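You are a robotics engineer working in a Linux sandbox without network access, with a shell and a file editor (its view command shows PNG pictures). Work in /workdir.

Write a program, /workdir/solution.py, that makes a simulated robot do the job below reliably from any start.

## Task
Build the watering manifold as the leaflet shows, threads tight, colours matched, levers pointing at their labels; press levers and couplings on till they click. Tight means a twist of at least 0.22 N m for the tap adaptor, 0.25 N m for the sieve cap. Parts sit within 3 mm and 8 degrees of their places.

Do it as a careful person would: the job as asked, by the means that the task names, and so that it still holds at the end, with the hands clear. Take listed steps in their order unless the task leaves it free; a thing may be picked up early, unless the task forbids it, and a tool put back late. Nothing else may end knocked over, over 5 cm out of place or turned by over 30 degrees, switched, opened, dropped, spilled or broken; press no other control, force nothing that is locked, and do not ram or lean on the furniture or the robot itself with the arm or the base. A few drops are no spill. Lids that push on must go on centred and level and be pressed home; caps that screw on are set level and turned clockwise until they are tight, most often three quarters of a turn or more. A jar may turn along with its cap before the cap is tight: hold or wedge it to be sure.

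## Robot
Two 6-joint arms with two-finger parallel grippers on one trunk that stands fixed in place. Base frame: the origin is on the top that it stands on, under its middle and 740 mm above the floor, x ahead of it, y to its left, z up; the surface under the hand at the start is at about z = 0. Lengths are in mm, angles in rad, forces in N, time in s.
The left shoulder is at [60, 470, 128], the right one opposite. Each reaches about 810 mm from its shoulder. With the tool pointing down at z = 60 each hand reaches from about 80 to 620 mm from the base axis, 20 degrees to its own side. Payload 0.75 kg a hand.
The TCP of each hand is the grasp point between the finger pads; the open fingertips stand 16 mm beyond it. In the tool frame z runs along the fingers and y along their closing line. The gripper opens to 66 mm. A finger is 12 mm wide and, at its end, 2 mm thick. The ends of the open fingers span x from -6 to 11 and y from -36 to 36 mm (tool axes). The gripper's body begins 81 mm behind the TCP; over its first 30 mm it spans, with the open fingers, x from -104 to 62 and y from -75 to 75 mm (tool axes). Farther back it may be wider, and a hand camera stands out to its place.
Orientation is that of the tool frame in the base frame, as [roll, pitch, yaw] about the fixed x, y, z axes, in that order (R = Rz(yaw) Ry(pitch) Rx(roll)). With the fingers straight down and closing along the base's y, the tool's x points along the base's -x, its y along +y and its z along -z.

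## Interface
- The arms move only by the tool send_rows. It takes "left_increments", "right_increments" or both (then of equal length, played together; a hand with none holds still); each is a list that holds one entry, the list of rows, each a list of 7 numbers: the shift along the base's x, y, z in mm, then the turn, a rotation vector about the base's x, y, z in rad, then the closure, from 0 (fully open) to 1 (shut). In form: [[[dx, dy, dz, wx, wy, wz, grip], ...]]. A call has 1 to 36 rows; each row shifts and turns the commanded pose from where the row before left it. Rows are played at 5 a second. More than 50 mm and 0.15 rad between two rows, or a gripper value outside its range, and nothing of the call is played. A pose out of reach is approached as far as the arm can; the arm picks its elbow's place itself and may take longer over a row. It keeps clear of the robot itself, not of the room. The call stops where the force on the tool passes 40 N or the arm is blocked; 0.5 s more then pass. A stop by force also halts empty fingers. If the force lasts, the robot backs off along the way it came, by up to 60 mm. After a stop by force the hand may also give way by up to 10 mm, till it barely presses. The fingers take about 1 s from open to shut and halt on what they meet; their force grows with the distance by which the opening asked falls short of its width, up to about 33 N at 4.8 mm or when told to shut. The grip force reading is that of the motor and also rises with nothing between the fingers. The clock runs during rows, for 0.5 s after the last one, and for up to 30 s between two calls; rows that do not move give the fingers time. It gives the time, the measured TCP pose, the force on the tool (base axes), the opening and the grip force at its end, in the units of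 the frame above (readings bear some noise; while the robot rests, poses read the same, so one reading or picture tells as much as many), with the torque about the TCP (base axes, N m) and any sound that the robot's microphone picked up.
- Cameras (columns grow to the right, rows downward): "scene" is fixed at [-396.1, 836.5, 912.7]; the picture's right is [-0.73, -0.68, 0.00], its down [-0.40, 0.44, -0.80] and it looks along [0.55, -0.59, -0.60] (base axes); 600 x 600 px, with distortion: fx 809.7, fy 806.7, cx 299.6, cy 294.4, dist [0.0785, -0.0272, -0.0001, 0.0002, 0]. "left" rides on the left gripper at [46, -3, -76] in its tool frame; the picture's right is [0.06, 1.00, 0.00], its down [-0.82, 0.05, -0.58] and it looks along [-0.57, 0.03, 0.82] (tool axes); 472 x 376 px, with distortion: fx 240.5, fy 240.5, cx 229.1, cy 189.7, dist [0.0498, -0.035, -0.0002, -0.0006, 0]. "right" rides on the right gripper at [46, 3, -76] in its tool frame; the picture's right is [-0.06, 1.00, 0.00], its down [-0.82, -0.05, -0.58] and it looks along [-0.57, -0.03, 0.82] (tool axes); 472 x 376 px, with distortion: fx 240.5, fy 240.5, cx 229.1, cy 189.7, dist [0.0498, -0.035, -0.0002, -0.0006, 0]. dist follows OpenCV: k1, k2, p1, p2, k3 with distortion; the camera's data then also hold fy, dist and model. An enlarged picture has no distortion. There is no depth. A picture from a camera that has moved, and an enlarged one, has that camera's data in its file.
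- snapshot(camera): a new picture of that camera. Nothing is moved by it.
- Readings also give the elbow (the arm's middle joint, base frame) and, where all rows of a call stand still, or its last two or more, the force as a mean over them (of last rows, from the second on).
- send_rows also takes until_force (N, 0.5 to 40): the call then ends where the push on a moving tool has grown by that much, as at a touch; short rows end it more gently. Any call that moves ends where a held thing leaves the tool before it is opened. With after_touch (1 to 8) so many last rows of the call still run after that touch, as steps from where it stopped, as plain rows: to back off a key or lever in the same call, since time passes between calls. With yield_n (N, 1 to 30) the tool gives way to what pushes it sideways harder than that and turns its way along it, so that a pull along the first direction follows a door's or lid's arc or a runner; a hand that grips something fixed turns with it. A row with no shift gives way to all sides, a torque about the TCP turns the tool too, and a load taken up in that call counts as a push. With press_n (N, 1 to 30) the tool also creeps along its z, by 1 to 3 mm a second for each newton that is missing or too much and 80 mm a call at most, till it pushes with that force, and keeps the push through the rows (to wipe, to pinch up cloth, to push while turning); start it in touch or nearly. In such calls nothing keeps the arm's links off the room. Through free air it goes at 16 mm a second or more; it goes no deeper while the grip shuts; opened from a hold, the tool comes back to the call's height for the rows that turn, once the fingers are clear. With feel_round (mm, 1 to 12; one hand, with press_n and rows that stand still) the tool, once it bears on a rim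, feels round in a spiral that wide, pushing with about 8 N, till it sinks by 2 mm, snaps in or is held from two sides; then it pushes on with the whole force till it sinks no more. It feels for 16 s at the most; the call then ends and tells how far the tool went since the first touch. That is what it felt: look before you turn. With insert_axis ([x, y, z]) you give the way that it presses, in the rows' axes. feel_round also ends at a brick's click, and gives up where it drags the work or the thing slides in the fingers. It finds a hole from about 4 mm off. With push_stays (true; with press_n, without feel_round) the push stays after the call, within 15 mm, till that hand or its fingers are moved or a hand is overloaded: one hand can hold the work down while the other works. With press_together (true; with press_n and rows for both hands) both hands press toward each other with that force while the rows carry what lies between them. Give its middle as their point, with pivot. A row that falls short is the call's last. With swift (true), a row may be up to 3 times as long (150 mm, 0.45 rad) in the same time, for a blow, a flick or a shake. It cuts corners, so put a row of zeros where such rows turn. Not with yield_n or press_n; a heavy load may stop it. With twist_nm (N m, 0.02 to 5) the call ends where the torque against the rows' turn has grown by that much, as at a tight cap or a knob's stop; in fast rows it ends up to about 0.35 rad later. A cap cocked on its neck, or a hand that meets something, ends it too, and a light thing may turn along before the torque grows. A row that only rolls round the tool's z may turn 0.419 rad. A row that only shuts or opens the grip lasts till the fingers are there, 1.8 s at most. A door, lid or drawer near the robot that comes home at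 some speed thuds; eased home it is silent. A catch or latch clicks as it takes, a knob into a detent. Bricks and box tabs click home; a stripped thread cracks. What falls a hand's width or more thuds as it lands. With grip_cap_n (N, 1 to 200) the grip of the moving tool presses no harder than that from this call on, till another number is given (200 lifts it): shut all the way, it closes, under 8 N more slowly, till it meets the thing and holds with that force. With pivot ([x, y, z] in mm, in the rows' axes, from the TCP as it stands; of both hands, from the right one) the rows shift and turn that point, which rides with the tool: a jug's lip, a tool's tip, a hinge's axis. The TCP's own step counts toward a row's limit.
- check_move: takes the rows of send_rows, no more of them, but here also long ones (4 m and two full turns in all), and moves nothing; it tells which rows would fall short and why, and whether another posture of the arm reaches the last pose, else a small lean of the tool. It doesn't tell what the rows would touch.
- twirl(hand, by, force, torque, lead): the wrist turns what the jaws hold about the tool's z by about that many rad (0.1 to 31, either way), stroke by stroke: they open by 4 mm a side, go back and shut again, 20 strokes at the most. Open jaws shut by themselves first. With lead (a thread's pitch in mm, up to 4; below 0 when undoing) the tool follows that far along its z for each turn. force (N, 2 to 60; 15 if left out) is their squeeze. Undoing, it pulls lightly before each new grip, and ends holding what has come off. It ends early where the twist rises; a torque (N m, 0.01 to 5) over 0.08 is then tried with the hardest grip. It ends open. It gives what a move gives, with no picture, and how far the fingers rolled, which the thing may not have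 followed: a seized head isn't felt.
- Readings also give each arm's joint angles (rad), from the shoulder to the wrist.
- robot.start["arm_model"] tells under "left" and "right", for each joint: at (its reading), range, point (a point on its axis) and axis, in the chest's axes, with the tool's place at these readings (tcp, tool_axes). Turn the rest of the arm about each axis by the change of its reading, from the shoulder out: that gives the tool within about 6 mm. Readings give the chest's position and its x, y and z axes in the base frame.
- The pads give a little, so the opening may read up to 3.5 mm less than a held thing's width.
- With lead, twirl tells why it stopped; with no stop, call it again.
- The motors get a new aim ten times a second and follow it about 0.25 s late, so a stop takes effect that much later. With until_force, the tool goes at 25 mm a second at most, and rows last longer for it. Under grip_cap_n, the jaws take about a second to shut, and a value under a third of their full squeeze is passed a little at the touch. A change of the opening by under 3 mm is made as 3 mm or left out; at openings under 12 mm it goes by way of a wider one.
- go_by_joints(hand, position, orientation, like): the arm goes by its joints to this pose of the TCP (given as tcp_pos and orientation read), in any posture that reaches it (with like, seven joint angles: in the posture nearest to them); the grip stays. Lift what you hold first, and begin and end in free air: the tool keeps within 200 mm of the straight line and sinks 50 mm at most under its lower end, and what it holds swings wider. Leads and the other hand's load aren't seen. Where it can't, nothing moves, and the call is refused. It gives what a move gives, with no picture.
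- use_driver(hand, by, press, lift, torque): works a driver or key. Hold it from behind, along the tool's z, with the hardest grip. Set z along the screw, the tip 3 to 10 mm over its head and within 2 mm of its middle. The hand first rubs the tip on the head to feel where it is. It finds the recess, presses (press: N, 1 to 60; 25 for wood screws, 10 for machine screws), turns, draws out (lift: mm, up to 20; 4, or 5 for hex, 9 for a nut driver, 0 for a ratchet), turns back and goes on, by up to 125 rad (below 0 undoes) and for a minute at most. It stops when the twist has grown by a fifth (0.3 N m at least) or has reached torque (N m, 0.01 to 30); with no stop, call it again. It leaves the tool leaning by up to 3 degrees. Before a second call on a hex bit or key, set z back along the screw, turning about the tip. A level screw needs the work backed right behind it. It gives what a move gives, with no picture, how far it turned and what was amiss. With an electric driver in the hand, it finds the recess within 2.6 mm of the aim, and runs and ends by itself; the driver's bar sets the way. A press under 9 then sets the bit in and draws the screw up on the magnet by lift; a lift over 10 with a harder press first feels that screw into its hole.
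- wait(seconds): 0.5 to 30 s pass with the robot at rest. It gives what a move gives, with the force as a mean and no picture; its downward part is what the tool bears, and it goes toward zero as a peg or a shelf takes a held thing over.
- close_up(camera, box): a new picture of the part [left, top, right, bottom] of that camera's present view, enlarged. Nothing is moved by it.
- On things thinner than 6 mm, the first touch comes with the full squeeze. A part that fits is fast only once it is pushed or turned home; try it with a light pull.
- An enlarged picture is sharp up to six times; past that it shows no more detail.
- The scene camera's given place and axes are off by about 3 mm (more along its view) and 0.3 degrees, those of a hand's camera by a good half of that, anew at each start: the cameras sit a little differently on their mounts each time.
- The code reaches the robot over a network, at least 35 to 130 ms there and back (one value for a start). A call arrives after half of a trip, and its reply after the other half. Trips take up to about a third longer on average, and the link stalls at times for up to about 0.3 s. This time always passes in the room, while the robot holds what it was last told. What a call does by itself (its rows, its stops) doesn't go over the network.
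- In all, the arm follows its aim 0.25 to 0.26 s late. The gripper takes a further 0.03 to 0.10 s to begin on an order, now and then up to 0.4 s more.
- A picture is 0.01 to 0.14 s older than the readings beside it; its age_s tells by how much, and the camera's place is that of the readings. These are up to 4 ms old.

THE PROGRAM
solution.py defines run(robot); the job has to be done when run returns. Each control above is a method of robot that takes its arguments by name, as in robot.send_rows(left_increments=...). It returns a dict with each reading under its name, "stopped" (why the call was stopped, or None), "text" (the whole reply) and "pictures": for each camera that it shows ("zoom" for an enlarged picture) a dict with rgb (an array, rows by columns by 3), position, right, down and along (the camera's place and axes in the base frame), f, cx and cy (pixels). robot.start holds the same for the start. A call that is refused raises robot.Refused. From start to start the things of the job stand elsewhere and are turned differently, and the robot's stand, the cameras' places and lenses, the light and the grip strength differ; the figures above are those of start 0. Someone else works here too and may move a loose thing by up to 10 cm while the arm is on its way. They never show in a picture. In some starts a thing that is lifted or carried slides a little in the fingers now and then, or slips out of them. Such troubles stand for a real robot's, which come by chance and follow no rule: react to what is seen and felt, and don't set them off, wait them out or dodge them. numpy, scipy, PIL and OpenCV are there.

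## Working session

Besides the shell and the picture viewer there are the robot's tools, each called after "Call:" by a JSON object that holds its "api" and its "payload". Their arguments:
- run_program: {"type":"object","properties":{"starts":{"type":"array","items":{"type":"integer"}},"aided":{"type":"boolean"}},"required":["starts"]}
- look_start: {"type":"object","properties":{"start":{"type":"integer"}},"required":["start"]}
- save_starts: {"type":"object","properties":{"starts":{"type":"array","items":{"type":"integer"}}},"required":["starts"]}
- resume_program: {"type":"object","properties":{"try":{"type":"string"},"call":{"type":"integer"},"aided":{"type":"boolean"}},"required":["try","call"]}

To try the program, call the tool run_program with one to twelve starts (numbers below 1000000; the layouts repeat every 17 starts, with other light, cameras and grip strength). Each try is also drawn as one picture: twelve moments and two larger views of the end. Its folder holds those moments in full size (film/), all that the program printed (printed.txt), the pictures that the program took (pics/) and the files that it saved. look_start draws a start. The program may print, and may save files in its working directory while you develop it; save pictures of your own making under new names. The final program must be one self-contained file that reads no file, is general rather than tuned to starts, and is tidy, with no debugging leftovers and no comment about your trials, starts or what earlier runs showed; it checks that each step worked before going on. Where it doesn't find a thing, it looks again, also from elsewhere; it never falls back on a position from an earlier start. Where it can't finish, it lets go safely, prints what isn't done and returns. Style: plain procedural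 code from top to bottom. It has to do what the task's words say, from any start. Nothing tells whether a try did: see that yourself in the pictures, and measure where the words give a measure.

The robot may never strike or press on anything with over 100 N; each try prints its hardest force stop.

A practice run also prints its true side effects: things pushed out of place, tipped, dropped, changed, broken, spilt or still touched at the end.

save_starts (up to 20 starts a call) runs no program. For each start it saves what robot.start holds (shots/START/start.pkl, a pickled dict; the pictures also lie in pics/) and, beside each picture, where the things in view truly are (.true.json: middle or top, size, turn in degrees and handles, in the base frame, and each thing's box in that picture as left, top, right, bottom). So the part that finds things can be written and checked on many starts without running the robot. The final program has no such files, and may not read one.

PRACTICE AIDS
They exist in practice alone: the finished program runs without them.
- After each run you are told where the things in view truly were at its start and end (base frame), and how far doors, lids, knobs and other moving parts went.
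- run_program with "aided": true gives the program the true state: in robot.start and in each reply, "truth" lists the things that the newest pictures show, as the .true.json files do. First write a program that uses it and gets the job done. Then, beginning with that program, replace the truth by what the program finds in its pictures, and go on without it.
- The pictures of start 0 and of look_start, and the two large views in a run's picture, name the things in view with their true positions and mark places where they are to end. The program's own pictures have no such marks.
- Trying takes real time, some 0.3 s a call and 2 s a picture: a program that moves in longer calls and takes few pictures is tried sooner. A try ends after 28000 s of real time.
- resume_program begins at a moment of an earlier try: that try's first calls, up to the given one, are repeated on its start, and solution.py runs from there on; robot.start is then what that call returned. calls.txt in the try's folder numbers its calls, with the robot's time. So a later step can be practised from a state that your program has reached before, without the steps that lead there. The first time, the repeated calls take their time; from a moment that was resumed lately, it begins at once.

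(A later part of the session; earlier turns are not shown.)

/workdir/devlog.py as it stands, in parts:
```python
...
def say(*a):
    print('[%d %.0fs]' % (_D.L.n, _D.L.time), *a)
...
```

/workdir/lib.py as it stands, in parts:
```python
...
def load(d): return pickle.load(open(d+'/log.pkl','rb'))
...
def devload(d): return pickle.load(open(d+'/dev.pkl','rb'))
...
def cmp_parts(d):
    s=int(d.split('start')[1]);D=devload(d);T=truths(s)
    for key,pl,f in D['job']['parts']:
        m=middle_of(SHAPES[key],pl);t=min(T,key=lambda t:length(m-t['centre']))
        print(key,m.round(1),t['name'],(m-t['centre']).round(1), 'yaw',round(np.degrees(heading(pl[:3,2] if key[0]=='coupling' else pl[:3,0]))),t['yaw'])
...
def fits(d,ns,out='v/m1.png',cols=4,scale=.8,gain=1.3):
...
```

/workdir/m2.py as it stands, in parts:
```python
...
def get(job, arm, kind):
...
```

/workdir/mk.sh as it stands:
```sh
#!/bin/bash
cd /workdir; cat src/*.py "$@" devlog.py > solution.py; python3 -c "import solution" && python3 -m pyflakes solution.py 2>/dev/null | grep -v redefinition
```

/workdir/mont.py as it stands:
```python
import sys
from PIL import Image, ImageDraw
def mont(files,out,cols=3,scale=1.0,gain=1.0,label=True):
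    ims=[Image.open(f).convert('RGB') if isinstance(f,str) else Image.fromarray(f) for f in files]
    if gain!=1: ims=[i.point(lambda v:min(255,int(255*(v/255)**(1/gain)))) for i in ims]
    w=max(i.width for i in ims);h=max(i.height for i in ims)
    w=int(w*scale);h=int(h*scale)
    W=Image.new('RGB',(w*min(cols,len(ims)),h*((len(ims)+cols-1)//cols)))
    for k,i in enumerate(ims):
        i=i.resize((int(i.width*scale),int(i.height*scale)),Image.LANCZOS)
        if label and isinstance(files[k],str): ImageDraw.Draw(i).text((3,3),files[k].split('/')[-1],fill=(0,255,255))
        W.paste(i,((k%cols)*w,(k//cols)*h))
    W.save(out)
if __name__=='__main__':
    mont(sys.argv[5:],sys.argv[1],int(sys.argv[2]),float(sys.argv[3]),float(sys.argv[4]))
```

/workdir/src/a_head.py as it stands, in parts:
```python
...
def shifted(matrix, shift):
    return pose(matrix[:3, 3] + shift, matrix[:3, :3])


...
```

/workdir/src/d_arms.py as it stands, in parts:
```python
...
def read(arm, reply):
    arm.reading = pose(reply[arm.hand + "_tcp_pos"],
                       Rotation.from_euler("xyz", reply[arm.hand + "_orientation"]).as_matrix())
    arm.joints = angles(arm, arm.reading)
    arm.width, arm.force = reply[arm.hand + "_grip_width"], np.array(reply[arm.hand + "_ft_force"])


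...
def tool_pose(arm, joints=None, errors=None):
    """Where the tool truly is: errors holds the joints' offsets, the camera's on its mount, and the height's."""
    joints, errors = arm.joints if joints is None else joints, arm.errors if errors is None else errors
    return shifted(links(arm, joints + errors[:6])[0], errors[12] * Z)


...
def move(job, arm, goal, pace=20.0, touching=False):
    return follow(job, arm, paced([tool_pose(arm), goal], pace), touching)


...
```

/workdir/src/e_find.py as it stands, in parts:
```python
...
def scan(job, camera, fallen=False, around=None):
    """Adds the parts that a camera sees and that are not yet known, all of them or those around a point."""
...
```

```bash
cd /workdir; cat src/f_handle.py m2.py m3.py devlog.py lib.py
```

```text
# ---------------------------------------------------------------- picking up and putting down

# A part's width across the grip, the height on it of the grip's middle, and how far the fingertips reach past that.
GRIPS = {"sieve": (31, 40, 7), "cap": (54.4, 14, 8), "valve": (21, 18.5, 3), "adaptor": (37.5, 12, 7),
         "lever": (20, 8, 5), "coupling": (30, 13, 8)}
FINGERTIP = 16.0
TIPPING_LEAN = 0.66


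def upright(part):
    return part.place[2, 2] > 0.9 or part.kind == "sieve" and part.place[2, 2] < -0.9


def grasps(part, place, leans=(0.0,)):
    """Poses of the tool that hold a part across, with the closing line level and the fingers leaning about it."""
    _, height, beyond = GRIPS[part.kind]
    standing = abs(place[2, 2]) > 0.9
    if part.kind == "lever":
        lines = [heading(place[:3, 0]) + side * np.pi / 2 for side in (-1, 1)]
    elif standing:
        lines = np.arange(24) * np.pi / 12
    else:
        lines = [heading(place[:3, 2]) + side * np.pi / 2 for side in (-1, 1)]
    centre = apply(place, (0, 0, 23 if part.kind == "sieve" and not standing else height))
    for angle in lines:
        line = turn(Z * angle) @ X
        for lean in leans:
            down = turn(line * lean) @ -Z
            depth = min(beyond, (centre[2] - 2.5 - 6 * abs(np.sin(lean))) / np.cos(lean))
            yield pose(centre + down * (depth - FINGERTIP), np.transpose([np.cross(line, down), line, down]))


def wide(part):
    return min(GRIPS[part.kind][0] + 20, 66)


def backed(tool, distance):
    return shifted(tool, -distance * tool[:3, 2])


def room_at(arm, tool, opening, bodies):
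    """How freely the hand can come to a pose along its fingers: the gap it keeps, or -inf if it is out of reach."""
    if not (reachable(arm, tool, 0.02) and reachable(arm, backed(tool, 30), 0.02)):
        return -np.inf
    points = hand_points(opening)
    return gap(np.vstack([apply(tool, points), apply(backed(tool, 45), points)]), bodies, 25)


def look_at(job, arm, part, reach):
    """Finds a known part anew in the hand's camera, within reach mm of where it was."""
    middle = middle_of(part.solids, part.place)
    view = zoom(job, arm.hand, middle, 28 + reach)
    if not view:
        return False
    others = view["hand"] + near_to(bodies_of(job, part), middle)
    yaw = 1e-3 if part.kind != "lever" and abs(part.place[2, 2]) > 0.9 else 0.015 * reach
    place, score = match(view, part.solids, part.place, others, [reach, reach, 2, 1e-3, 1e-3, yaw],
                         reach * view["f"] / length(middle - view["camera"][:3, 3]), 0.5)
    if score > 0.55:
        part.place = place
    return score > 0.55


def look_in_hand(job, arm):
    """Measures how the held part sits between the fingers; False where it is not seen there."""
    part = arm.load
    middle = middle_of(part.solids, tool_pose(arm) @ part.in_hand)
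    view = zoom(job, arm.hand, middle, 1.25 * np.linalg.norm(np.ptp(corners_of(part.solids), axis=0)) / 2)
    start, tool = tool_pose(arm) @ part.in_hand, tool_pose(arm)
    about = pose(apply(tool, (0, 0, 8)), tool[:3, :3])
    for spread, reach in (([1.5, 1.5, 1.5, 0.01, 0.02, 0.01], 12), ([5, 1.5, 5, 0.02, 0.2, 0.02], 40)):
        place, score = match(view, part.solids, start, view["hand"], spread, reach, 0.3, about)
        if score > 0.6:
            part.in_hand = inverse(tool) @ place
            return True
    return False


def pick(job, arm, part, tool):
    """Takes a part with this grasp, looking again on the way down in case it has been moved."""
    grasp = inverse(part.place) @ tool
    set_opening(job, arm, wide(part))
    hover = next((up for up in (backed(tool, 70), backed(tool, 50)) if reachable(arm, up)), backed(tool, 30))
    travel(job, arm, hover)
    for reach, back in ((22, 30), (5, 8)):
        if not look_at(job, arm, part, reach):
            job.parts = [other for other in job.parts if other is not part]
            job.lost = middle_of(part.solids, part.place)
            raise Trouble(f"the {part.kind} is no longer where it was")
        move(job, arm, backed(part.place @ grasp, back))
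    settle(job, arm, part.place @ grasp)
    set_opening(job, arm, 0)
    if not -4.5 < arm.width - GRIPS[part.kind][0] < 2:
        raise Trouble(f"the fingers closed to {arm.width} mm on the {part.kind}")
    arm.load, part.in_hand = part, inverse(tool_pose(arm)) @ part.place
    part.in_hand[1, 3] -= apply(part.in_hand, (0, 0, GRIPS[part.kind][1]))[1]
    move(job, arm, shifted(tool_pose(arm), 30 * Z))
    if not look_in_hand(job, arm):
        raise Trouble(f"the {part.kind} is not seen in the hand")


def let_go(job, arm, back=45):
    """Opens the fingers a little and draws them away."""
    part = arm.load
    part.place, arm.load = tool_pose(arm) @ part.in_hand, None
    set_opening(job, arm, GRIPS[part.kind][0] + 12, True)
    move(job, arm, backed(tool_pose(arm), back))
def begin(robot):
    job = SimpleNamespace(robot=robot, arms={h: make_arm(robot, h) for h in HANDS}, parts=[], sightings=[], levels={}, fixtures={}, lost=None)
    job.fixtures["post"] = (POST, pose())
    for h in HANDS: job.fixtures[h] = (ARM_FOOT, pose(job.arms[h].shoulder * [1, 1, 0]))
    return job
def st(arm, tag):
    T = tool_pose(arm); r = _D.L.last
    say(tag, T[:3, 3], 'tilt', T[:2, 2] * 1000, 'lead', arm.slack * 1000, 'F', arm.force, 'w', arm.width)
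def local_board(job, arm, target):
    board = job.fixtures["board"][1]; out = []
    others = [(p.solids, p.place) for p in job.parts if p.fitted] + ([(arm.load.solids, tool_pose(arm) @ arm.load.in_hand)] if arm.load else [])
    for view in (zoom(job, arm.hand, apply(board, target), 60), picture(job, arm.hand, [59, 0, 413, 282])):
        place, share, _ = fit(view, BOARD, board, others + view['hand'], [.7, .7, .7, .002, .002, .002], pose(apply(board, target)), 6)
        out += [round(share, 2), apply(place, target) - apply(board, target)]
    say('  board', *out)
    return place
def seat(job, arm, target, entry, depth):
    part = arm.load; board = job.fixtures["board"][1]
    bodies = bodies_of(job)
    opts = [pose(apply(board, (*target, entry + 45)), turn(Z * a) @ DOWN) for a in (0, .5, -.5, 1, -1, 1.57, -1.57)]
    opts = [shifted(t, -t[:3, :3] @ part.in_hand[:3, 3]) for t in opts]
    t = max(opts, key=lambda t: room_at(arm, t, 30, bodies)); R = t[:3, :3]
    travel(job, arm, t)
    for up in (20, 8):
        look_in_hand(job, arm); say('  in hand', part.in_hand[:3, 3], part.in_hand[:3, 2])
        b = local_board(job, arm, (*target, entry))
        goal = pose(apply(b, (*target, entry)) - R @ part.in_hand[:3, 3], R)
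        move(job, arm, shifted(goal, Z * up)); st(arm, ' moved %s' % (tool_pose(arm)[:3, 3] - goal[:3, 3]))
    settle(job, arm, shifted(goal, Z * 5), .5, 4); st(arm, ' settled %s' % (tool_pose(arm)[:3, 3] - goal[:3, 3]))
    for d in depth:
        move(job, arm, shifted(goal, -Z * d), 6, True); st(arm, ' down %d %s' % (d, tool_pose(arm)[:3, 3] - goal[:3, 3]))
    return goal
def get(job, arm, kind):
    best = None
    for p in job.parts:
        if p.kind == kind and not p.fitted:
            bodies = bodies_of(job, p)
            for t in grasps(p, p.place):
                sc = room_at(arm, t, wide(p), bodies) - 3 * abs(turn_of(t[:3, :3] @ DOWN.T)[2]) - .01 * length(t[:2, 3] - [350, 100])
                if best is None or sc > best[0]: best = (sc, p, t)
    pick(job, arm, best[1], best[2]); st(arm, 'picked ' + kind); say('  in hand', best[1].in_hand[:3, 3], best[1].in_hand[:3, 2])
    return best[1]
def check(job, arm, part, target):
    b = local_board(job, arm, target)
    view = zoom(job, arm.hand, middle_of(part.solids, part.place), 40)
    pl, sc = match(view, part.solids, part.place, view['hand'] + [(BOARD, b)], [3, 3, 10, .03, .03, .001], 50, .2)
    say('  check', round(sc, 2), (inverse(b) @ pl)[:3, 3], pl[:3, 2]); part.fitted = True
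    if sc > .5: part.place = pl
def tru(job, arm, name):
    picture(job, arm.hand, [118, 60, 354, 248]); t = _D.L.truth; t = t['things'] if isinstance(t, dict) else t
    t = [x for x in t if name in x['name'] and x['centre'][2] > 40]
    return t
def roll(job, arm, base, by, rate, **kw):
    a0 = arm.joints[5] + arm.slack[5]; n = int(abs(by) / rate) + 1
    try:
        send(job, arm, [np.append(base[:5], a0 + by * (k + 1) / n) for k in range(n)], True, **kw); return False
    except Trouble as e:
        say('   ', e); return True
def main(robot):
    job = begin(robot); arm = take_turn(job, 'left')
    views = find_board(job, arm); find_bystanders(job, views); views += survey(job, arm); find_bystanders(job, views); say(missing(job))
    for kind, target, entry, depth in (('sieve', (0, SOCKET_Y), SOCKET_TOP, (28,)), ('cap', (0, SOCKET_Y), SOCKET_TOP, (4,)),
                                       ('valve', (0, 97.5), NECK_TOP, (12,)), ('adaptor', (0, 97.5), NECK_TOP, (3,))):
        part = get(job, arm, kind)
        goal = seat(job, arm, target, entry, depth)
        if kind in ('cap', 'adaptor'):
            say(tru(job, arm, kind)); over = 0
            for stroke in range(7):
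                for k in range(40):
                    T = tool_pose(arm); T = pose((*goal[:2, 3], T[2, 3]), turn(Z * heading(T[:3, 1] ) - Z * np.pi / 2) @ DOWN)
                    base = bearing(arm, T, 4); mz = _D.L.log[-2][2].get('left_moment', [0, 0, 0])[2]
                    step = .04 if abs(arm.slack[5]) > .012 else .3
                    if arm.joints[5] > 2.3: break
                    roll(job, arm, base, step, .14); r = _D.L.last; t = tru(job, arm, kind)
                    say('R %.3f lead6 %.1f' % (arm.joints[5], arm.slack[5] * 1e3), tool_pose(arm)[:3, 3] - goal[:3, 3], r['left_moment'], arm.force, [(x['centre'][2], x['yaw']) for x in t], [l for l in r['text'].split('\n') if 'sound' in l or 'heard' in l])
                    over += abs(r['left_moment'][2]) > .3
                    if over > 14: break
                if over > 14: break
                T = tool_pose(arm); send(job, arm, [joints_for(arm, T)], True)
                set_opening(job, arm, GRIPS[kind][0] + 10)
                roll(job, arm, arm.joints + arm.slack, -2.3 - arm.joints[5], .14); st(arm, 'back')
                T = tool_pose(arm); settle(job, arm, pose((*goal[:2, 3], T[2, 3]), turn(Z * heading(T[:3, 1] ) - Z * np.pi / 2) @ DOWN))
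                set_opening(job, arm, 0); st(arm, 'regrip')
            send(job, arm, [arm.joints], True); say(tru(job, arm, kind))
        let_go(job, arm); check(job, arm, part, (*target, entry))
    park(job, arm); zoom(job, 'scene', apply(job.fixtures['board'][1], (0, 130, 60)), 70)


# ---------------------------------------------------------------- DEV ONLY
import pickle as _pk, time as _tm, traceback as _tb
np.set_printoptions(precision=2, suppress=True, linewidth=200)
class _Log:
    def __init__(s, robot):
        s.r = robot; s.start = robot.start; s.Refused = robot.Refused; s.log = []; s.n = 0; s.time = 0; s.truth = robot.start.get('truth')
        s.log.append(('start', {}, s.strip(robot.start), None))
    def strip(s, r):
        o = {k: v for k, v in r.items() if k != 'pictures'}
        o['pictures'] = {c: {k: v for k, v in p.items() if k != 'rgb'} for c, p in r.get('pictures', {}).items()}
        return o
    def __getattr__(s, name):
        def f(**kw):
            r = getattr(s.r, name)(**kw); s.n += 1; s.time = r.get('time', s.time); s.truth = r.get('truth', s.truth); s.last = r
            s.log.append((name, kw, s.strip(r), {}))
            return r
        return f
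_D = SimpleNamespace(L=None, fits=[], notes=[], job=None)
def say(*a):
    print('[%d %.0fs]' % (_D.L.n, _D.L.time), *a)
def _slim(bodies):
    out = []
    for s, p in bodies:
        k = [k for k, v in list(SHAPES.items()) + [('board', BOARD)] if v is s]
        out.append((k[0] if k else [(x['colour'], x['points']) for x in s], p))
    return out
_picture = picture
def picture(job, camera, box=None):
    v = _picture(job, camera, box); v['n'] = _D.L.n; _D.job = job
    _D.L.log[-1][3].update(camera=v['camera'], level=v['level'], name=camera, hand=_slim(v['hand']), eye=v.get('eye'), bodies=_slim(bodies_of(job)))
    return v
_fit = fit
def fit(view, solids, start, others, spread, about=None, reach=6.0):
    r = _fit(view, solids, start, others, spread, about, reach)
    _D.fits.append(dict(n=view['n'], key=_slim([(solids, 0)])[0][0], start=start, others=_slim(others), spread=spread, about=about, reach=reach, place=r[0], share=r[1]))
    return r
_identify = identify
def identify(job, view, spot, keys, fallen, *a):
    t = _tm.process_time(); r = _identify(job, view, spot, keys, fallen, *a)
    _D.notes.append(('identify', view['n'], spot, r, _tm.process_time() - t)); return r
_run = globals().get('main') or run
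def run(robot):
    _D.L = L = _Log(robot)
    try:
        _run(L)
    except Exception:
        _tb.print_exc(limit=-6, file=__import__('sys').stdout)
    finally:
        j = _D.job
        _pk.dump(L.log, open('log.pkl', 'wb'))
        _pk.dump(dict(fits=_D.fits, notes=_D.notes, job=j and dict(arms={h: {k: v for k, v in vars(a).items() if k != 'load'} for h, a in j.arms.items()}, fixtures={k: v[1] for k, v in j.fixtures.items()},
                 parts=[(p.key, p.place, p.fitted) for p in j.parts], sightings=j.sightings)), open('dev.pkl', 'wb'))
        say('end; cpu %.0f' % _tm.process_time())
import glob,os,pickle
for _f in sorted(glob.glob('/workdir/src/*.py')): exec(compile(open(_f).read(),_f,'exec'))
np.set_printoptions(precision=3,suppress=True,linewidth=170)
from mont import mont
if os.path.exists('v/m1.png'): os.remove('v/m1.png')
def load(d): return pickle.load(open(d+'/log.pkl','rb'))
def show(view,items,sc=1):
    im=np.clip(view['rgb'],0,255).astype(np.uint8).copy()
    if sc!=1: im=cv2.resize(im,None,fx=sc,fy=sc,interpolation=cv2.INTER_CUBIC)
    for P,col in items:
        if len(P)==0: continue
        for u in (project(view,P)+.5)*sc-.5:
            if abs(u).max()<4000: cv2.circle(im,(int(u[0]*8),int(u[1]*8)),7,col,-1,cv2.LINE_AA,3)
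    return im
def devload(d): return pickle.load(open(d+'/dev.pkl','rb'))
def fat(bodies): return [((BOARD if k=='board' else SHAPES[k]) if not isinstance(k,list) else [solid(*x) for x in k],p) for k,p in bodies]
def getview(d,log,n):
    p=dict(log[n][2]['pictures']['zoom']);t=log[n][3];p['rgb']=cv2.imread(picfile(d,log,n))[:,:,::-1].copy()
    v=make_view(p,t['level']);v.update(camera=t['camera'],hand=fat(t['hand']),eye=t['eye'],name=t['name'],n=n,bodies=fat(t['bodies']));return v
def drawfit(v,solids,place,others,im=None,text=''):
    P,N,C,O=outline(v,solids,place,others)
    ok=np.zeros(len(P),bool)
    if len(P): off,ok=find_edges(v,project(v,P),N,C,2.);ok&=abs(off)<1.5
    im=show(v if im is None else {**v,'rgb':im},[(P[ok],(0,255,0)),(P[~ok],(255,0,255))])
    if text: cv2.putText(im,text,(3,14),0,.5,(0,255,255),1)
    return im
def drawcover(v,im,bodies,col=(0,255,255)):
    cs,_=cv2.findContours(cover(v,bodies).astype(np.uint8),cv2.RETR_LIST,cv2.CHAIN_APPROX_NONE);cv2.drawContours(im,cs,-1,col,1);return im
import json,re
def truths(s):
    out=[]
    for f in glob.glob(f'/workdir/shots/{s%17}/pics/*.true.json'):
        for t in json.load(open(f))['things']:
            if not any(length(np.array(t['centre'])-o['centre'])<5 for o in out): out.append(t)
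    return out
def cmp_parts(d):
    s=int(d.split('start')[1]);D=devload(d);T=truths(s)
    for key,pl,f in D['job']['parts']:
        m=middle_of(SHAPES[key],pl);t=min(T,key=lambda t:length(m-t['centre']))
        print(key,m.round(1),t['name'],(m-t['centre']).round(1), 'yaw',round(np.degrees(heading(pl[:3,2] if key[0]=='coupling' else pl[:3,0]))),t['yaw'])
def sheet(d,pick,out='v/m1.png',cols=6,scale=.53):
    log=load(d);D=devload(d);ims=[]
    for k,n,spot,(key,pl,sc),t in [x for x in D['notes'] if x[0]=='identify']:
        if not pick(n,spot,key,sc): continue
        v=getview(d,log,n);tx=f'{n} {key and key[0]} {sc:.2f} {spot[:2].round()} {t:.1f}s'
        im=drawfit(v,SHAPES[key],pl,v['hand']+v['bodies'],text=tx) if key else drawfit(v,[],np.eye(4),[],text=tx)
        ims.append(drawcover(v,im,v['hand']))
    mont(ims,out,cols,scale,1.2)

def picfile(d,log,n):
    if os.path.exists(f'{d}/p{n:04d}.jpg'): return f'{d}/p{n:04d}.jpg'
    F=sorted(glob.glob(d+'/pics/*_zoom.png'),key=lambda f:int(os.path.basename(f).split('_')[0]));K=[i for i,e in enumerate(log) if e[0]=='close_up']
    return F[len(F)-len(K)+K.index(n)]
def refine(make,g,names,cases,passes=3,prior=3.):
    """cases: dicts view, place, others, spread, about"""
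    g=dict(g)
    for it in range(passes):
        S=make(g);D=[make({**g,n:g[n]+.05}) for n in names];A=np.eye(len(names))/prior**2;b=np.zeros(len(names));sh=[]
        for c in cases:
            v=c['view'];c['place'],s,_=fit(v,S,c['place'],c['others'],c['spread'],c.get('about'));sh.append(s);c['share']=s
            P,N,C,O=outline(v,S,c['place'],c['others'])
            if len(P)<12 or s<.3: continue
            u=project(v,P);off,ok=find_edges(v,u,N,C,4. if it<passes-1 else 3.)
            def sup(S,pl):
                r=np.zeros(len(P))
                for o in np.unique(O):
                    q=apply(pl,S[o]['points']);r[O==o]=(N[O==o]@project(v,q).T).max(1)
                return r
            r0=sup(S,c['place']);ok&=abs(r0-(u*N).sum(1))<.5
            J=np.array([(sup(d,c['place'])-r0)/.05 for d in D]).T
            ab=c.get('about',c['place'])
            K=np.array([(sup(S,ab@pose(e[:3],turn(e[3:]))@inverse(ab)@c['place'])-r0)/1e-3 for e in np.eye(6)*1e-3]).T
            w=ok/(1+(off/1.5)**2)
            H=K.T@(K*w[:,None])+np.diag(np.maximum(c['spread'],1e-5)**-2.);JK=J.T@(K*w[:,None])
            A+=J.T@(J*w[:,None])-JK@np.linalg.solve(H,JK.T);b+=J.T@(w*off)-JK@np.linalg.solve(H,K.T@(w*off))
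        d=np.linalg.solve(A,b)
        for n,e in zip(names,d): g[n]=round(float(g[n]+np.clip(e,-1.5,1.5)),2)
        print('share',np.mean(sh).round(3),'step',abs(d).max().round(2))
    return g
def fits(d,ns,out='v/m1.png',cols=4,scale=.8,gain=1.3):
    log=load(d);D=devload(d);ims=[]
    for n in ns:
        v=getview(d,log,n);F=[f for f in D['fits'] if f['n']==n];im=v['rgb'].astype(np.uint8)
        last={}
        for f in F: last[str(f['key'])]=f
        for f in last.values(): im=drawfit(v,fat([(f['key'],0)])[0][0],f['place'],fat(f['others']),im)
        cv2.putText(im,f"{n} "+' '.join('%.2f'%f['share'] for f in last.values()),(3,14),0,.5,(0,255,255),1)
        im=drawcover(v,im,v['hand'])
        ims.append(cv2.resize(im,(376,376)) if im.shape[0]==600 else im)
    mont(ims,out,cols,scale,gain)
```

```bash
cd /workdir; export OMP_NUM_THREADS=1 OPENBLAS_NUM_THREADS=1; cat runs/011_start6/printed.txt | tail -40; python3 -c "
from lib import *
d='runs/011_start6';log=load(d)
K=[i for i,e in enumerate(log) if e[0]=='close_up'];print(K[-8:])
D=devload(d)
for f in D['fits'][-6:]: print(f['n'],f['key'],f['share'],f['start'][:3,3],f['place'][:3,3],f['reach'])
fits(d,K[-8:])
cmp_parts(d)
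"
```

```text
[51 67s] [('lever', 'red'), ('lever', 'orange'), ('coupling', 'red'), ('coupling', 'yellow'), ('coupling', 'blue')]
[63 85s] picked sieve [156.99 262.61  74.51] tilt [ 2.5  -1.09] lead [ 1.5  -8.   -5.5  -0.17  2.    0.01] F [ 0.  -1.1 -4.2] w 29.4
[63 85s]   in hand [ 0.63  1.01 48.83] [ 0.  0. -1.]
[65 88s]   in hand [ 0.11  0.87 48.76] [-0. -0. -1.]
[67 88s]   board 0.91 [ 0.5  -0.29  0.7 ] 0.91 [ 0.35 -0.43  0.65]
[68 89s]  moved [ 0.11  0.38 19.17] [348.42 233.52 148.88] tilt [-1.86  1.35] lead [ 0.47  6.4   4.71  2.5  -1.9  -2.5 ] F [ 0.  -0.8  2. ] w 29.4
[69 89s]   in hand [ 0.67  0.79 49.25] [-0. -0. -1.]
[71 89s]   board 0.9 [ 0.36 -0.17  0.84] 0.9 [ 0.22 -0.36  0.72]
[72 91s]  moved [0.52 1.23 8.13] [349.27 234.52 138.4 ] tilt [-1.86  8.86] lead [ 0.06  4.85  5.5  -2.5  -2.    1.82] F [ 0.8 -0.2  2. ] w 29.4
[73 92s]  settled [ 0.22 -0.1   3.89] [348.97 233.2  134.16] tilt [-3.58  1.68] lead [-0.24  1.17  5.5  -1.5  -2.    2.5 ] F [ 0.5 -1.1  2.7] w 29.4
[74 94s]  down 28 [  0.78   0.72 -30.31] [349.53 234.01  99.96] tilt [0.37 7.02] lead [-1.23  2.15  5.04 -3.83  0.14  2.71] F [ 0.  -0.1  2.3] w 29.4
[78 96s]   board 0.62 [ 0.36 -0.08  0.65] 0.65 [ 0.34 -0.2   0.72]
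[79 96s]   check 0.69 [ -0.09 177.32  47.62] [0.01 0.   1.  ]
Traceback (most recent call last):
  File "solution.py", line 1120, in run
    _run(L)
    ~~~~^^^
  File "solution.py", line 1051, in main
    part = get(job, arm, kind)
  File "solution.py", line 1028, in get
    pick(job, arm, best[1], best[2]); st(arm, 'picked ' + kind); say('  in hand', best[1].in_hand[:3, 3], best[1].in_hand[:3, 2])
    ~~~~^^^^^^^^^^^^^^^^^^^^^^^^^^^^
  File "solution.py", line 969, in pick
    raise Trouble(f"the {part.kind} is no longer where it was")
<run_path>.Trouble: the cap is no longer where it was
[84 103s] end; cpu 15
[69, 70, 71, 77, 78, 79, 82, 84]
77 board 0.620253164556962 [348.37   56.947   0.   ] [348.781  56.838   0.713] 6
78 board 0.6516129032258065 [348.37   56.947   0.   ] [348.805  56.712   0.803] 6
79 ('sieve', 'plain') 0.6463414634146342 [348.875 235.15   50.714] [348.358 234.427  48.164] 50
79 ('sieve', 'plain') 0.6867469879518072 [348.358 234.427  48.164] [348.105 234.052  48.343] 10
82 ('cap', 'plain') 0.8938053097345132 [537.986 549.524  -2.087] [536.63  549.569  -2.773] 76.1380390578444
84 ('cap', 'plain') 0.0 [536.63  549.569  -2.773] [536.63  549.569  -2.773] 27.848594576144666
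('sieve', 'plain') [348.3 234.2  71.4] check valve [ 33.3 -88.8  59.4] yaw -5 70.0
('valve', 'plain') [300.4 373.6  10.7] check valve [-11.6  -1.4  -1.3] yaw 10 99.0
('valve', 'plain') [304.2 321.5  10.5] check valve [-10.8  -1.5  -1.5] yaw -7 70.0
('lever', 'yellow') [202.7 -78.8   4.8] yellow tap lever [-9.3  0.2 -3.2] yaw 72 -18.0
('lever', 'blue') [ 331.3 -257.7    6.1] blue tap lever [-10.7   1.3  -1.9] yaw -89 -179.0
('adaptor', 'plain') [258.5 445.3  22.4] tap adaptor [-10.5  -4.7   0.4] yaw -3 106.0
('valve', 'plain') [392.4 394.1  10.2] check valve [-10.6  -1.9  -1.8] yaw 11 -84.0
('adaptor', 'plain') [438.5 284.8  22.3] tap adaptor [-11.5  -2.2   0.3] yaw 1 -93.0
('adaptor', 'plain') [401.9 519.1  23.5] tap adaptor [-13.1  -5.9   1.5] yaw -1 -13.0
('coupling', 'orange') [ 421.4 -139.2   14. ] orange hose coupling [-9.6 -0.2 -1. ] yaw -83 -83.0
('adaptor', 'plain') [188.2 438.9  21.7] tap adaptor [-9.8 -4.1 -0.3] yaw -4 65.0
('valve', 'plain') [297.  523.2  10.5] check valve [-11.   -1.8  -1.5] yaw -3 119.0
```

View /workdir/start0/pics/000_scene.png

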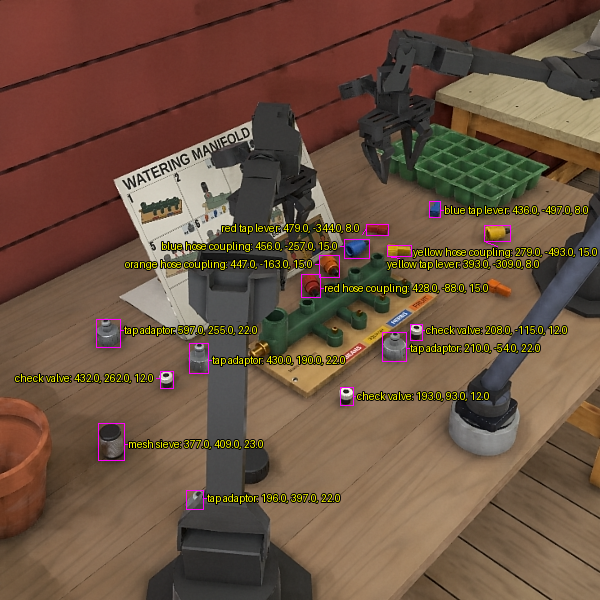

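View /workdir/v/m1.png

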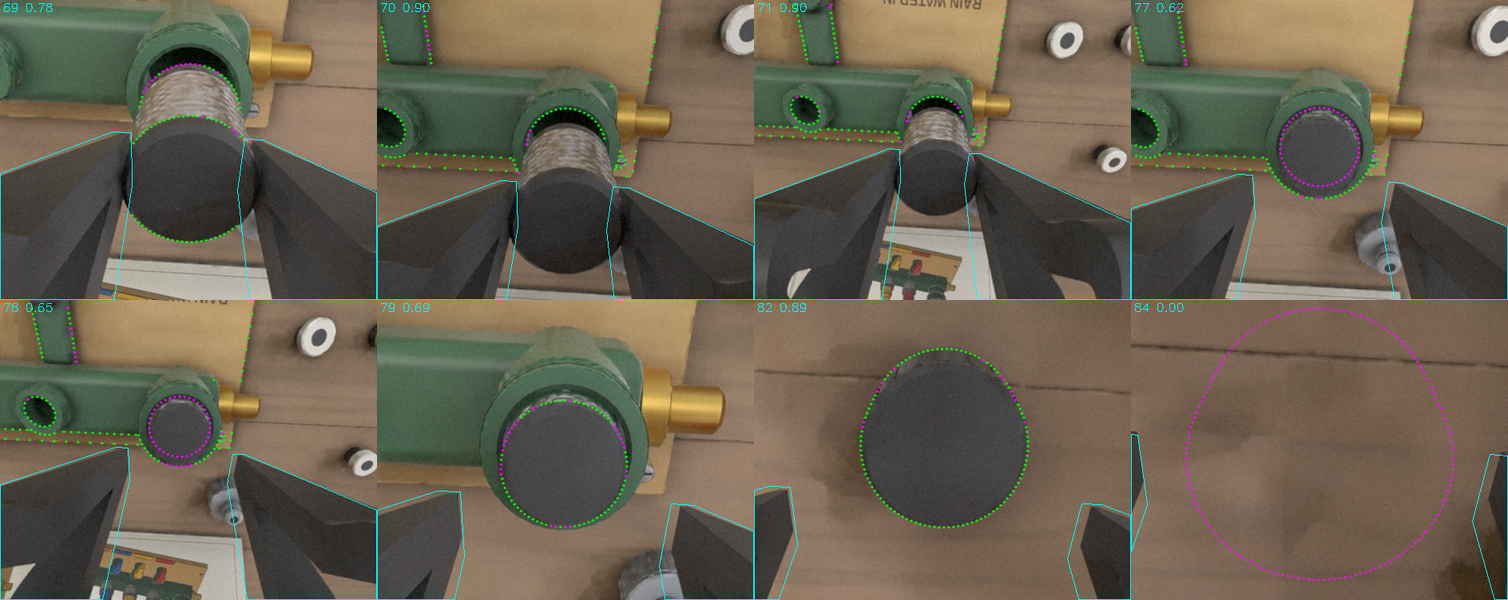

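```bash
cd /workdir; python3 - <<'E'
s=open('m2.py').read()
s=s.replace("def get(job, arm, kind):\n    best = None","def get(job, arm, kind):\n    try:\n        return get1(job, arm, kind)\n    except Trouble as e:\n        say(e); move(job, arm, shifted(tool_pose(arm), Z * (200 - tool_pose(arm)[2, 3]))); scan(job, arm.hand, False, job.lost); return get1(job, arm, kind)\ndef get1(job, arm, kind):\n    best = None")
open('m2.py','w').write(s)
E
./mk.sh m2.py m3.py
```

```text
(no output)
```

Call:
{"api": "run_program", "payload": {"starts": [6], "aided": true}}

```text
start 6: the program ran to its end; ended at 590 s after 749 calls; force stops 0; side effects: none; picture: runs/012_start6/film.png
truly, at the start (base frame, mm): check valve middle [315.0, 323.0, 12.0], turned 70.0 degrees; check valve middle [308.0, 525.0, 12.0], turned 119.0 degrees; check valve middle [312.0, 375.0, 12.0], turned 99.0 degrees; check valve middle [403.0, 396.0, 12.0], turned -84.0 degrees; mesh sieve middle [165.0, 263.0, 23.0], turned 172.0 degrees; tap adaptor middle [269.0, 450.0, 22.0], turned 106.0 degrees; red tap lever middle [115.0, -82.0, 8.0], turned 123.0 degrees; tap adaptor middle [415.0, 525.0, 22.0], turned -13.0 degrees; yellow hose coupling middle [363.0, -157.0, 15.0], turned -47.0 degrees; yellow tap lever middle [212.0, -79.0, 8.0], turned -18.0 degrees; tap adaptor middle [450.0, 287.0, 22.0], turned -93.0 degrees; blue hose coupling middle [453.0, -274.0, 15.0], turned -102.0 degrees; blue tap lever middle [342.0, -259.0, 8.0], turned -179.0 degrees; tap adaptor middle [198.0, 443.0, 22.0], turned 65.0 degrees; orange hose coupling middle [431.0, -139.0, 15.0], turned -83.0 degrees; orange tap lever middle [204.0, -276.0, 8.0], turned 102.0 degrees
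truly, at the end (base frame, mm): check valve middle [315.0, 323.0, 12.0], turned 70.0 degrees; check valve middle [308.0, 525.0, 12.0], turned 119.0 degrees; check valve middle [312.0, 375.0, 12.0], turned 99.0 degrees; mesh sieve middle [358.0, 235.0, 74.0], turned 167.0 degrees; tap adaptor middle [358.0, 155.0, 79.0], turned 77.0 degrees; red hose coupling middle [156.0, -339.0, 15.0], turned -166.0 degrees; red tap lever middle [115.0, -82.0, 8.0], turned 123.0 degrees; tap adaptor middle [415.0, 525.0, 22.0], turned -13.0 degrees; yellow hose coupling middle [363.0, -157.0, 15.0], turned -47.0 degrees; yellow tap lever middle [212.0, -79.0, 8.0], turned -18.0 degrees; tap adaptor middle [450.0, 287.0, 22.0], turned -93.0 degrees; blue hose coupling middle [453.0, -274.0, 15.0], turned -102.0 degrees; blue tap lever middle [342.0, -259.0, 8.0], turned -179.0 degrees; tap adaptor middle [198.0, 443.0, 22.0], turned 65.0 degrees; orange hose coupling middle [431.0, -139.0, 15.0], turned -83.0 degrees; orange tap lever middle [204.0, -276.0, 8.0], turned 102.0 degrees
35  16.57  13.8   -8.72 -17.24] F [ 2.4 -2.2 -0.1] w 47.7
[702 562s] regrip [347.7  154.29  79.29] tilt [-2.81 -2.43] lead [ 0.72 -1.56 -5.2   0.28  2.   -0.32] F [ 1.5 -2.1 -0.5] w 36.2
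[704 564s] R -1.981 lead6 9.3 [-1.1   0.45 -6.05] [0.25, 0.21, 0.05] [ 1.9 -3.9  3.8] [(80.0, 173.0)] []
[706 565s] R -1.671 lead6 -0.7 [-1.03  0.42 -6.15] [0.27, 0.07, 0.06] [ 3.1 -2.8  1.7] [(80.0, 156.0)] []
[708 566s] R -1.368 lead6 -3.3 [-0.86  0.48 -6.15] [0.39, 0.05, 0.01] [ 2.4 -4.   2. ] [(79.0, 138.0)] []
[710 568s] R -1.068 lead6 -3.5 [-0.86  0.38 -6.32] [-0.31, -0.22, 0.02] [ 0.8 -1.4  0. ] [(79.0, 121.0)] []
[712 569s] R -0.801 lead6 29.6 [-0.88  0.36 -6.3 ] [0.24, -0.16, 0.38] [ 3.5 -5.  -0.5] [(79.0, 105.0)] []
[714 570s] R -0.764 lead6 32.3 [-0.88  0.37 -6.4 ] [0.43, -0.16, 0.37] [ 2.2 -2.6  2.3] [(79.0, 103.0)] []
[716 571s] R -0.725 lead6 33.5 [-0.89  0.26 -6.35] [0.03, -0.28, 0.4] [ 0.2 -1.6  1. ] [(79.0, 101.0)] []
[718 572s] R -0.685 lead6 33.6 [-0.89  0.35 -6.36] [0.42, -0.23, 0.39] [ 0.9 -1.8  4. ] [(79.0, 99.0)] []
[720 573s] R -0.647 lead6 35.2 [-0.9   0.35 -6.35] [0.48, -0.2, 0.43] [ 0.1 -3.5  4.1] [(79.0, 97.0)] []
[722 574s] R -0.609 lead6 37.5 [-0.9   0.35 -6.46] [0.39, 0.12, 0.41] [ 2.3 -5.   5.1] [(79.0, 95.0)] []
[724 575s] R -0.570 lead6 38.7 [-0.92  0.33 -6.45] [0.44, -0.28, 0.47] [ 0.9 -2.4  4. ] [(79.0, 92.0)] []
[726 576s] R -0.535 lead6 43.8 [-0.91  0.34 -6.42] [-0.06, -0.08, 0.49] [ 0.3 -2.   1.5] [(79.0, 90.0)] []
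[728 577s] R -0.503 lead6 51.0 [-0.91  0.34 -6.32] [0.14, 0.12, 0.55] [ 3.3 -5.4  4.8] [(79.0, 89.0)] []
[730 578s] R -0.465 lead6 53.1 [-0.91  0.33 -6.34] [0.24, -0.02, 0.55] [ 0.9 -3.3  4. ] [(79.0, 87.0)] []
[732 578s] R -0.431 lead6 59.6 [-0.91  0.35 -6.41] [0.32, -0.05, 0.58] [ 1.2 -2.8  4. ] [(79.0, 85.0)] []
[734 580s] R -0.396 lead6 64.8 [-0.9   0.36 -6.43] [0.35, -0.02, 0.64] [ 2.4 -4.1  5.6] [(79.0, 82.0)] []
[736 580s] R -0.349 lead6 57.7 [-1.11  0.45 -6.42] [-0.12, -0.09, 0.59] [-0.7 -1.4  2.4] [(79.0, 81.0)] []
[738 581s] R -0.316 lead6 64.1 [-1.2   0.46 -6.4 ] [0.2, -0.17, 0.62] [-0.4 -2.   6.2] [(79.0, 79.0)] []
[740 582s] R -0.272 lead6 60.1 [-1.4   0.65 -6.39] [0.16, -0.24, 0.6] [-0.2 -1.4  7.5] [(79.0, 77.0)] []
[742 583s] [{'name': 'tap adaptor', 'centre': [358.0, 155.0, 79.0], 'size': [38.0, 38.0, 43.0], 'yaw': 77.0, 'tilt': 0, 'foot_top_z': [58.0, 101.0]}]
[746 586s]   board 0.7 [ 0.4  -0.72 -0.35] 0.71 [ 0.02 -0.45  0.07]
[747 586s]   check 0.75 [-0.4  98.09 56.68] [ 0. -0.  1.]
[749 589s] end; cpu 24
```

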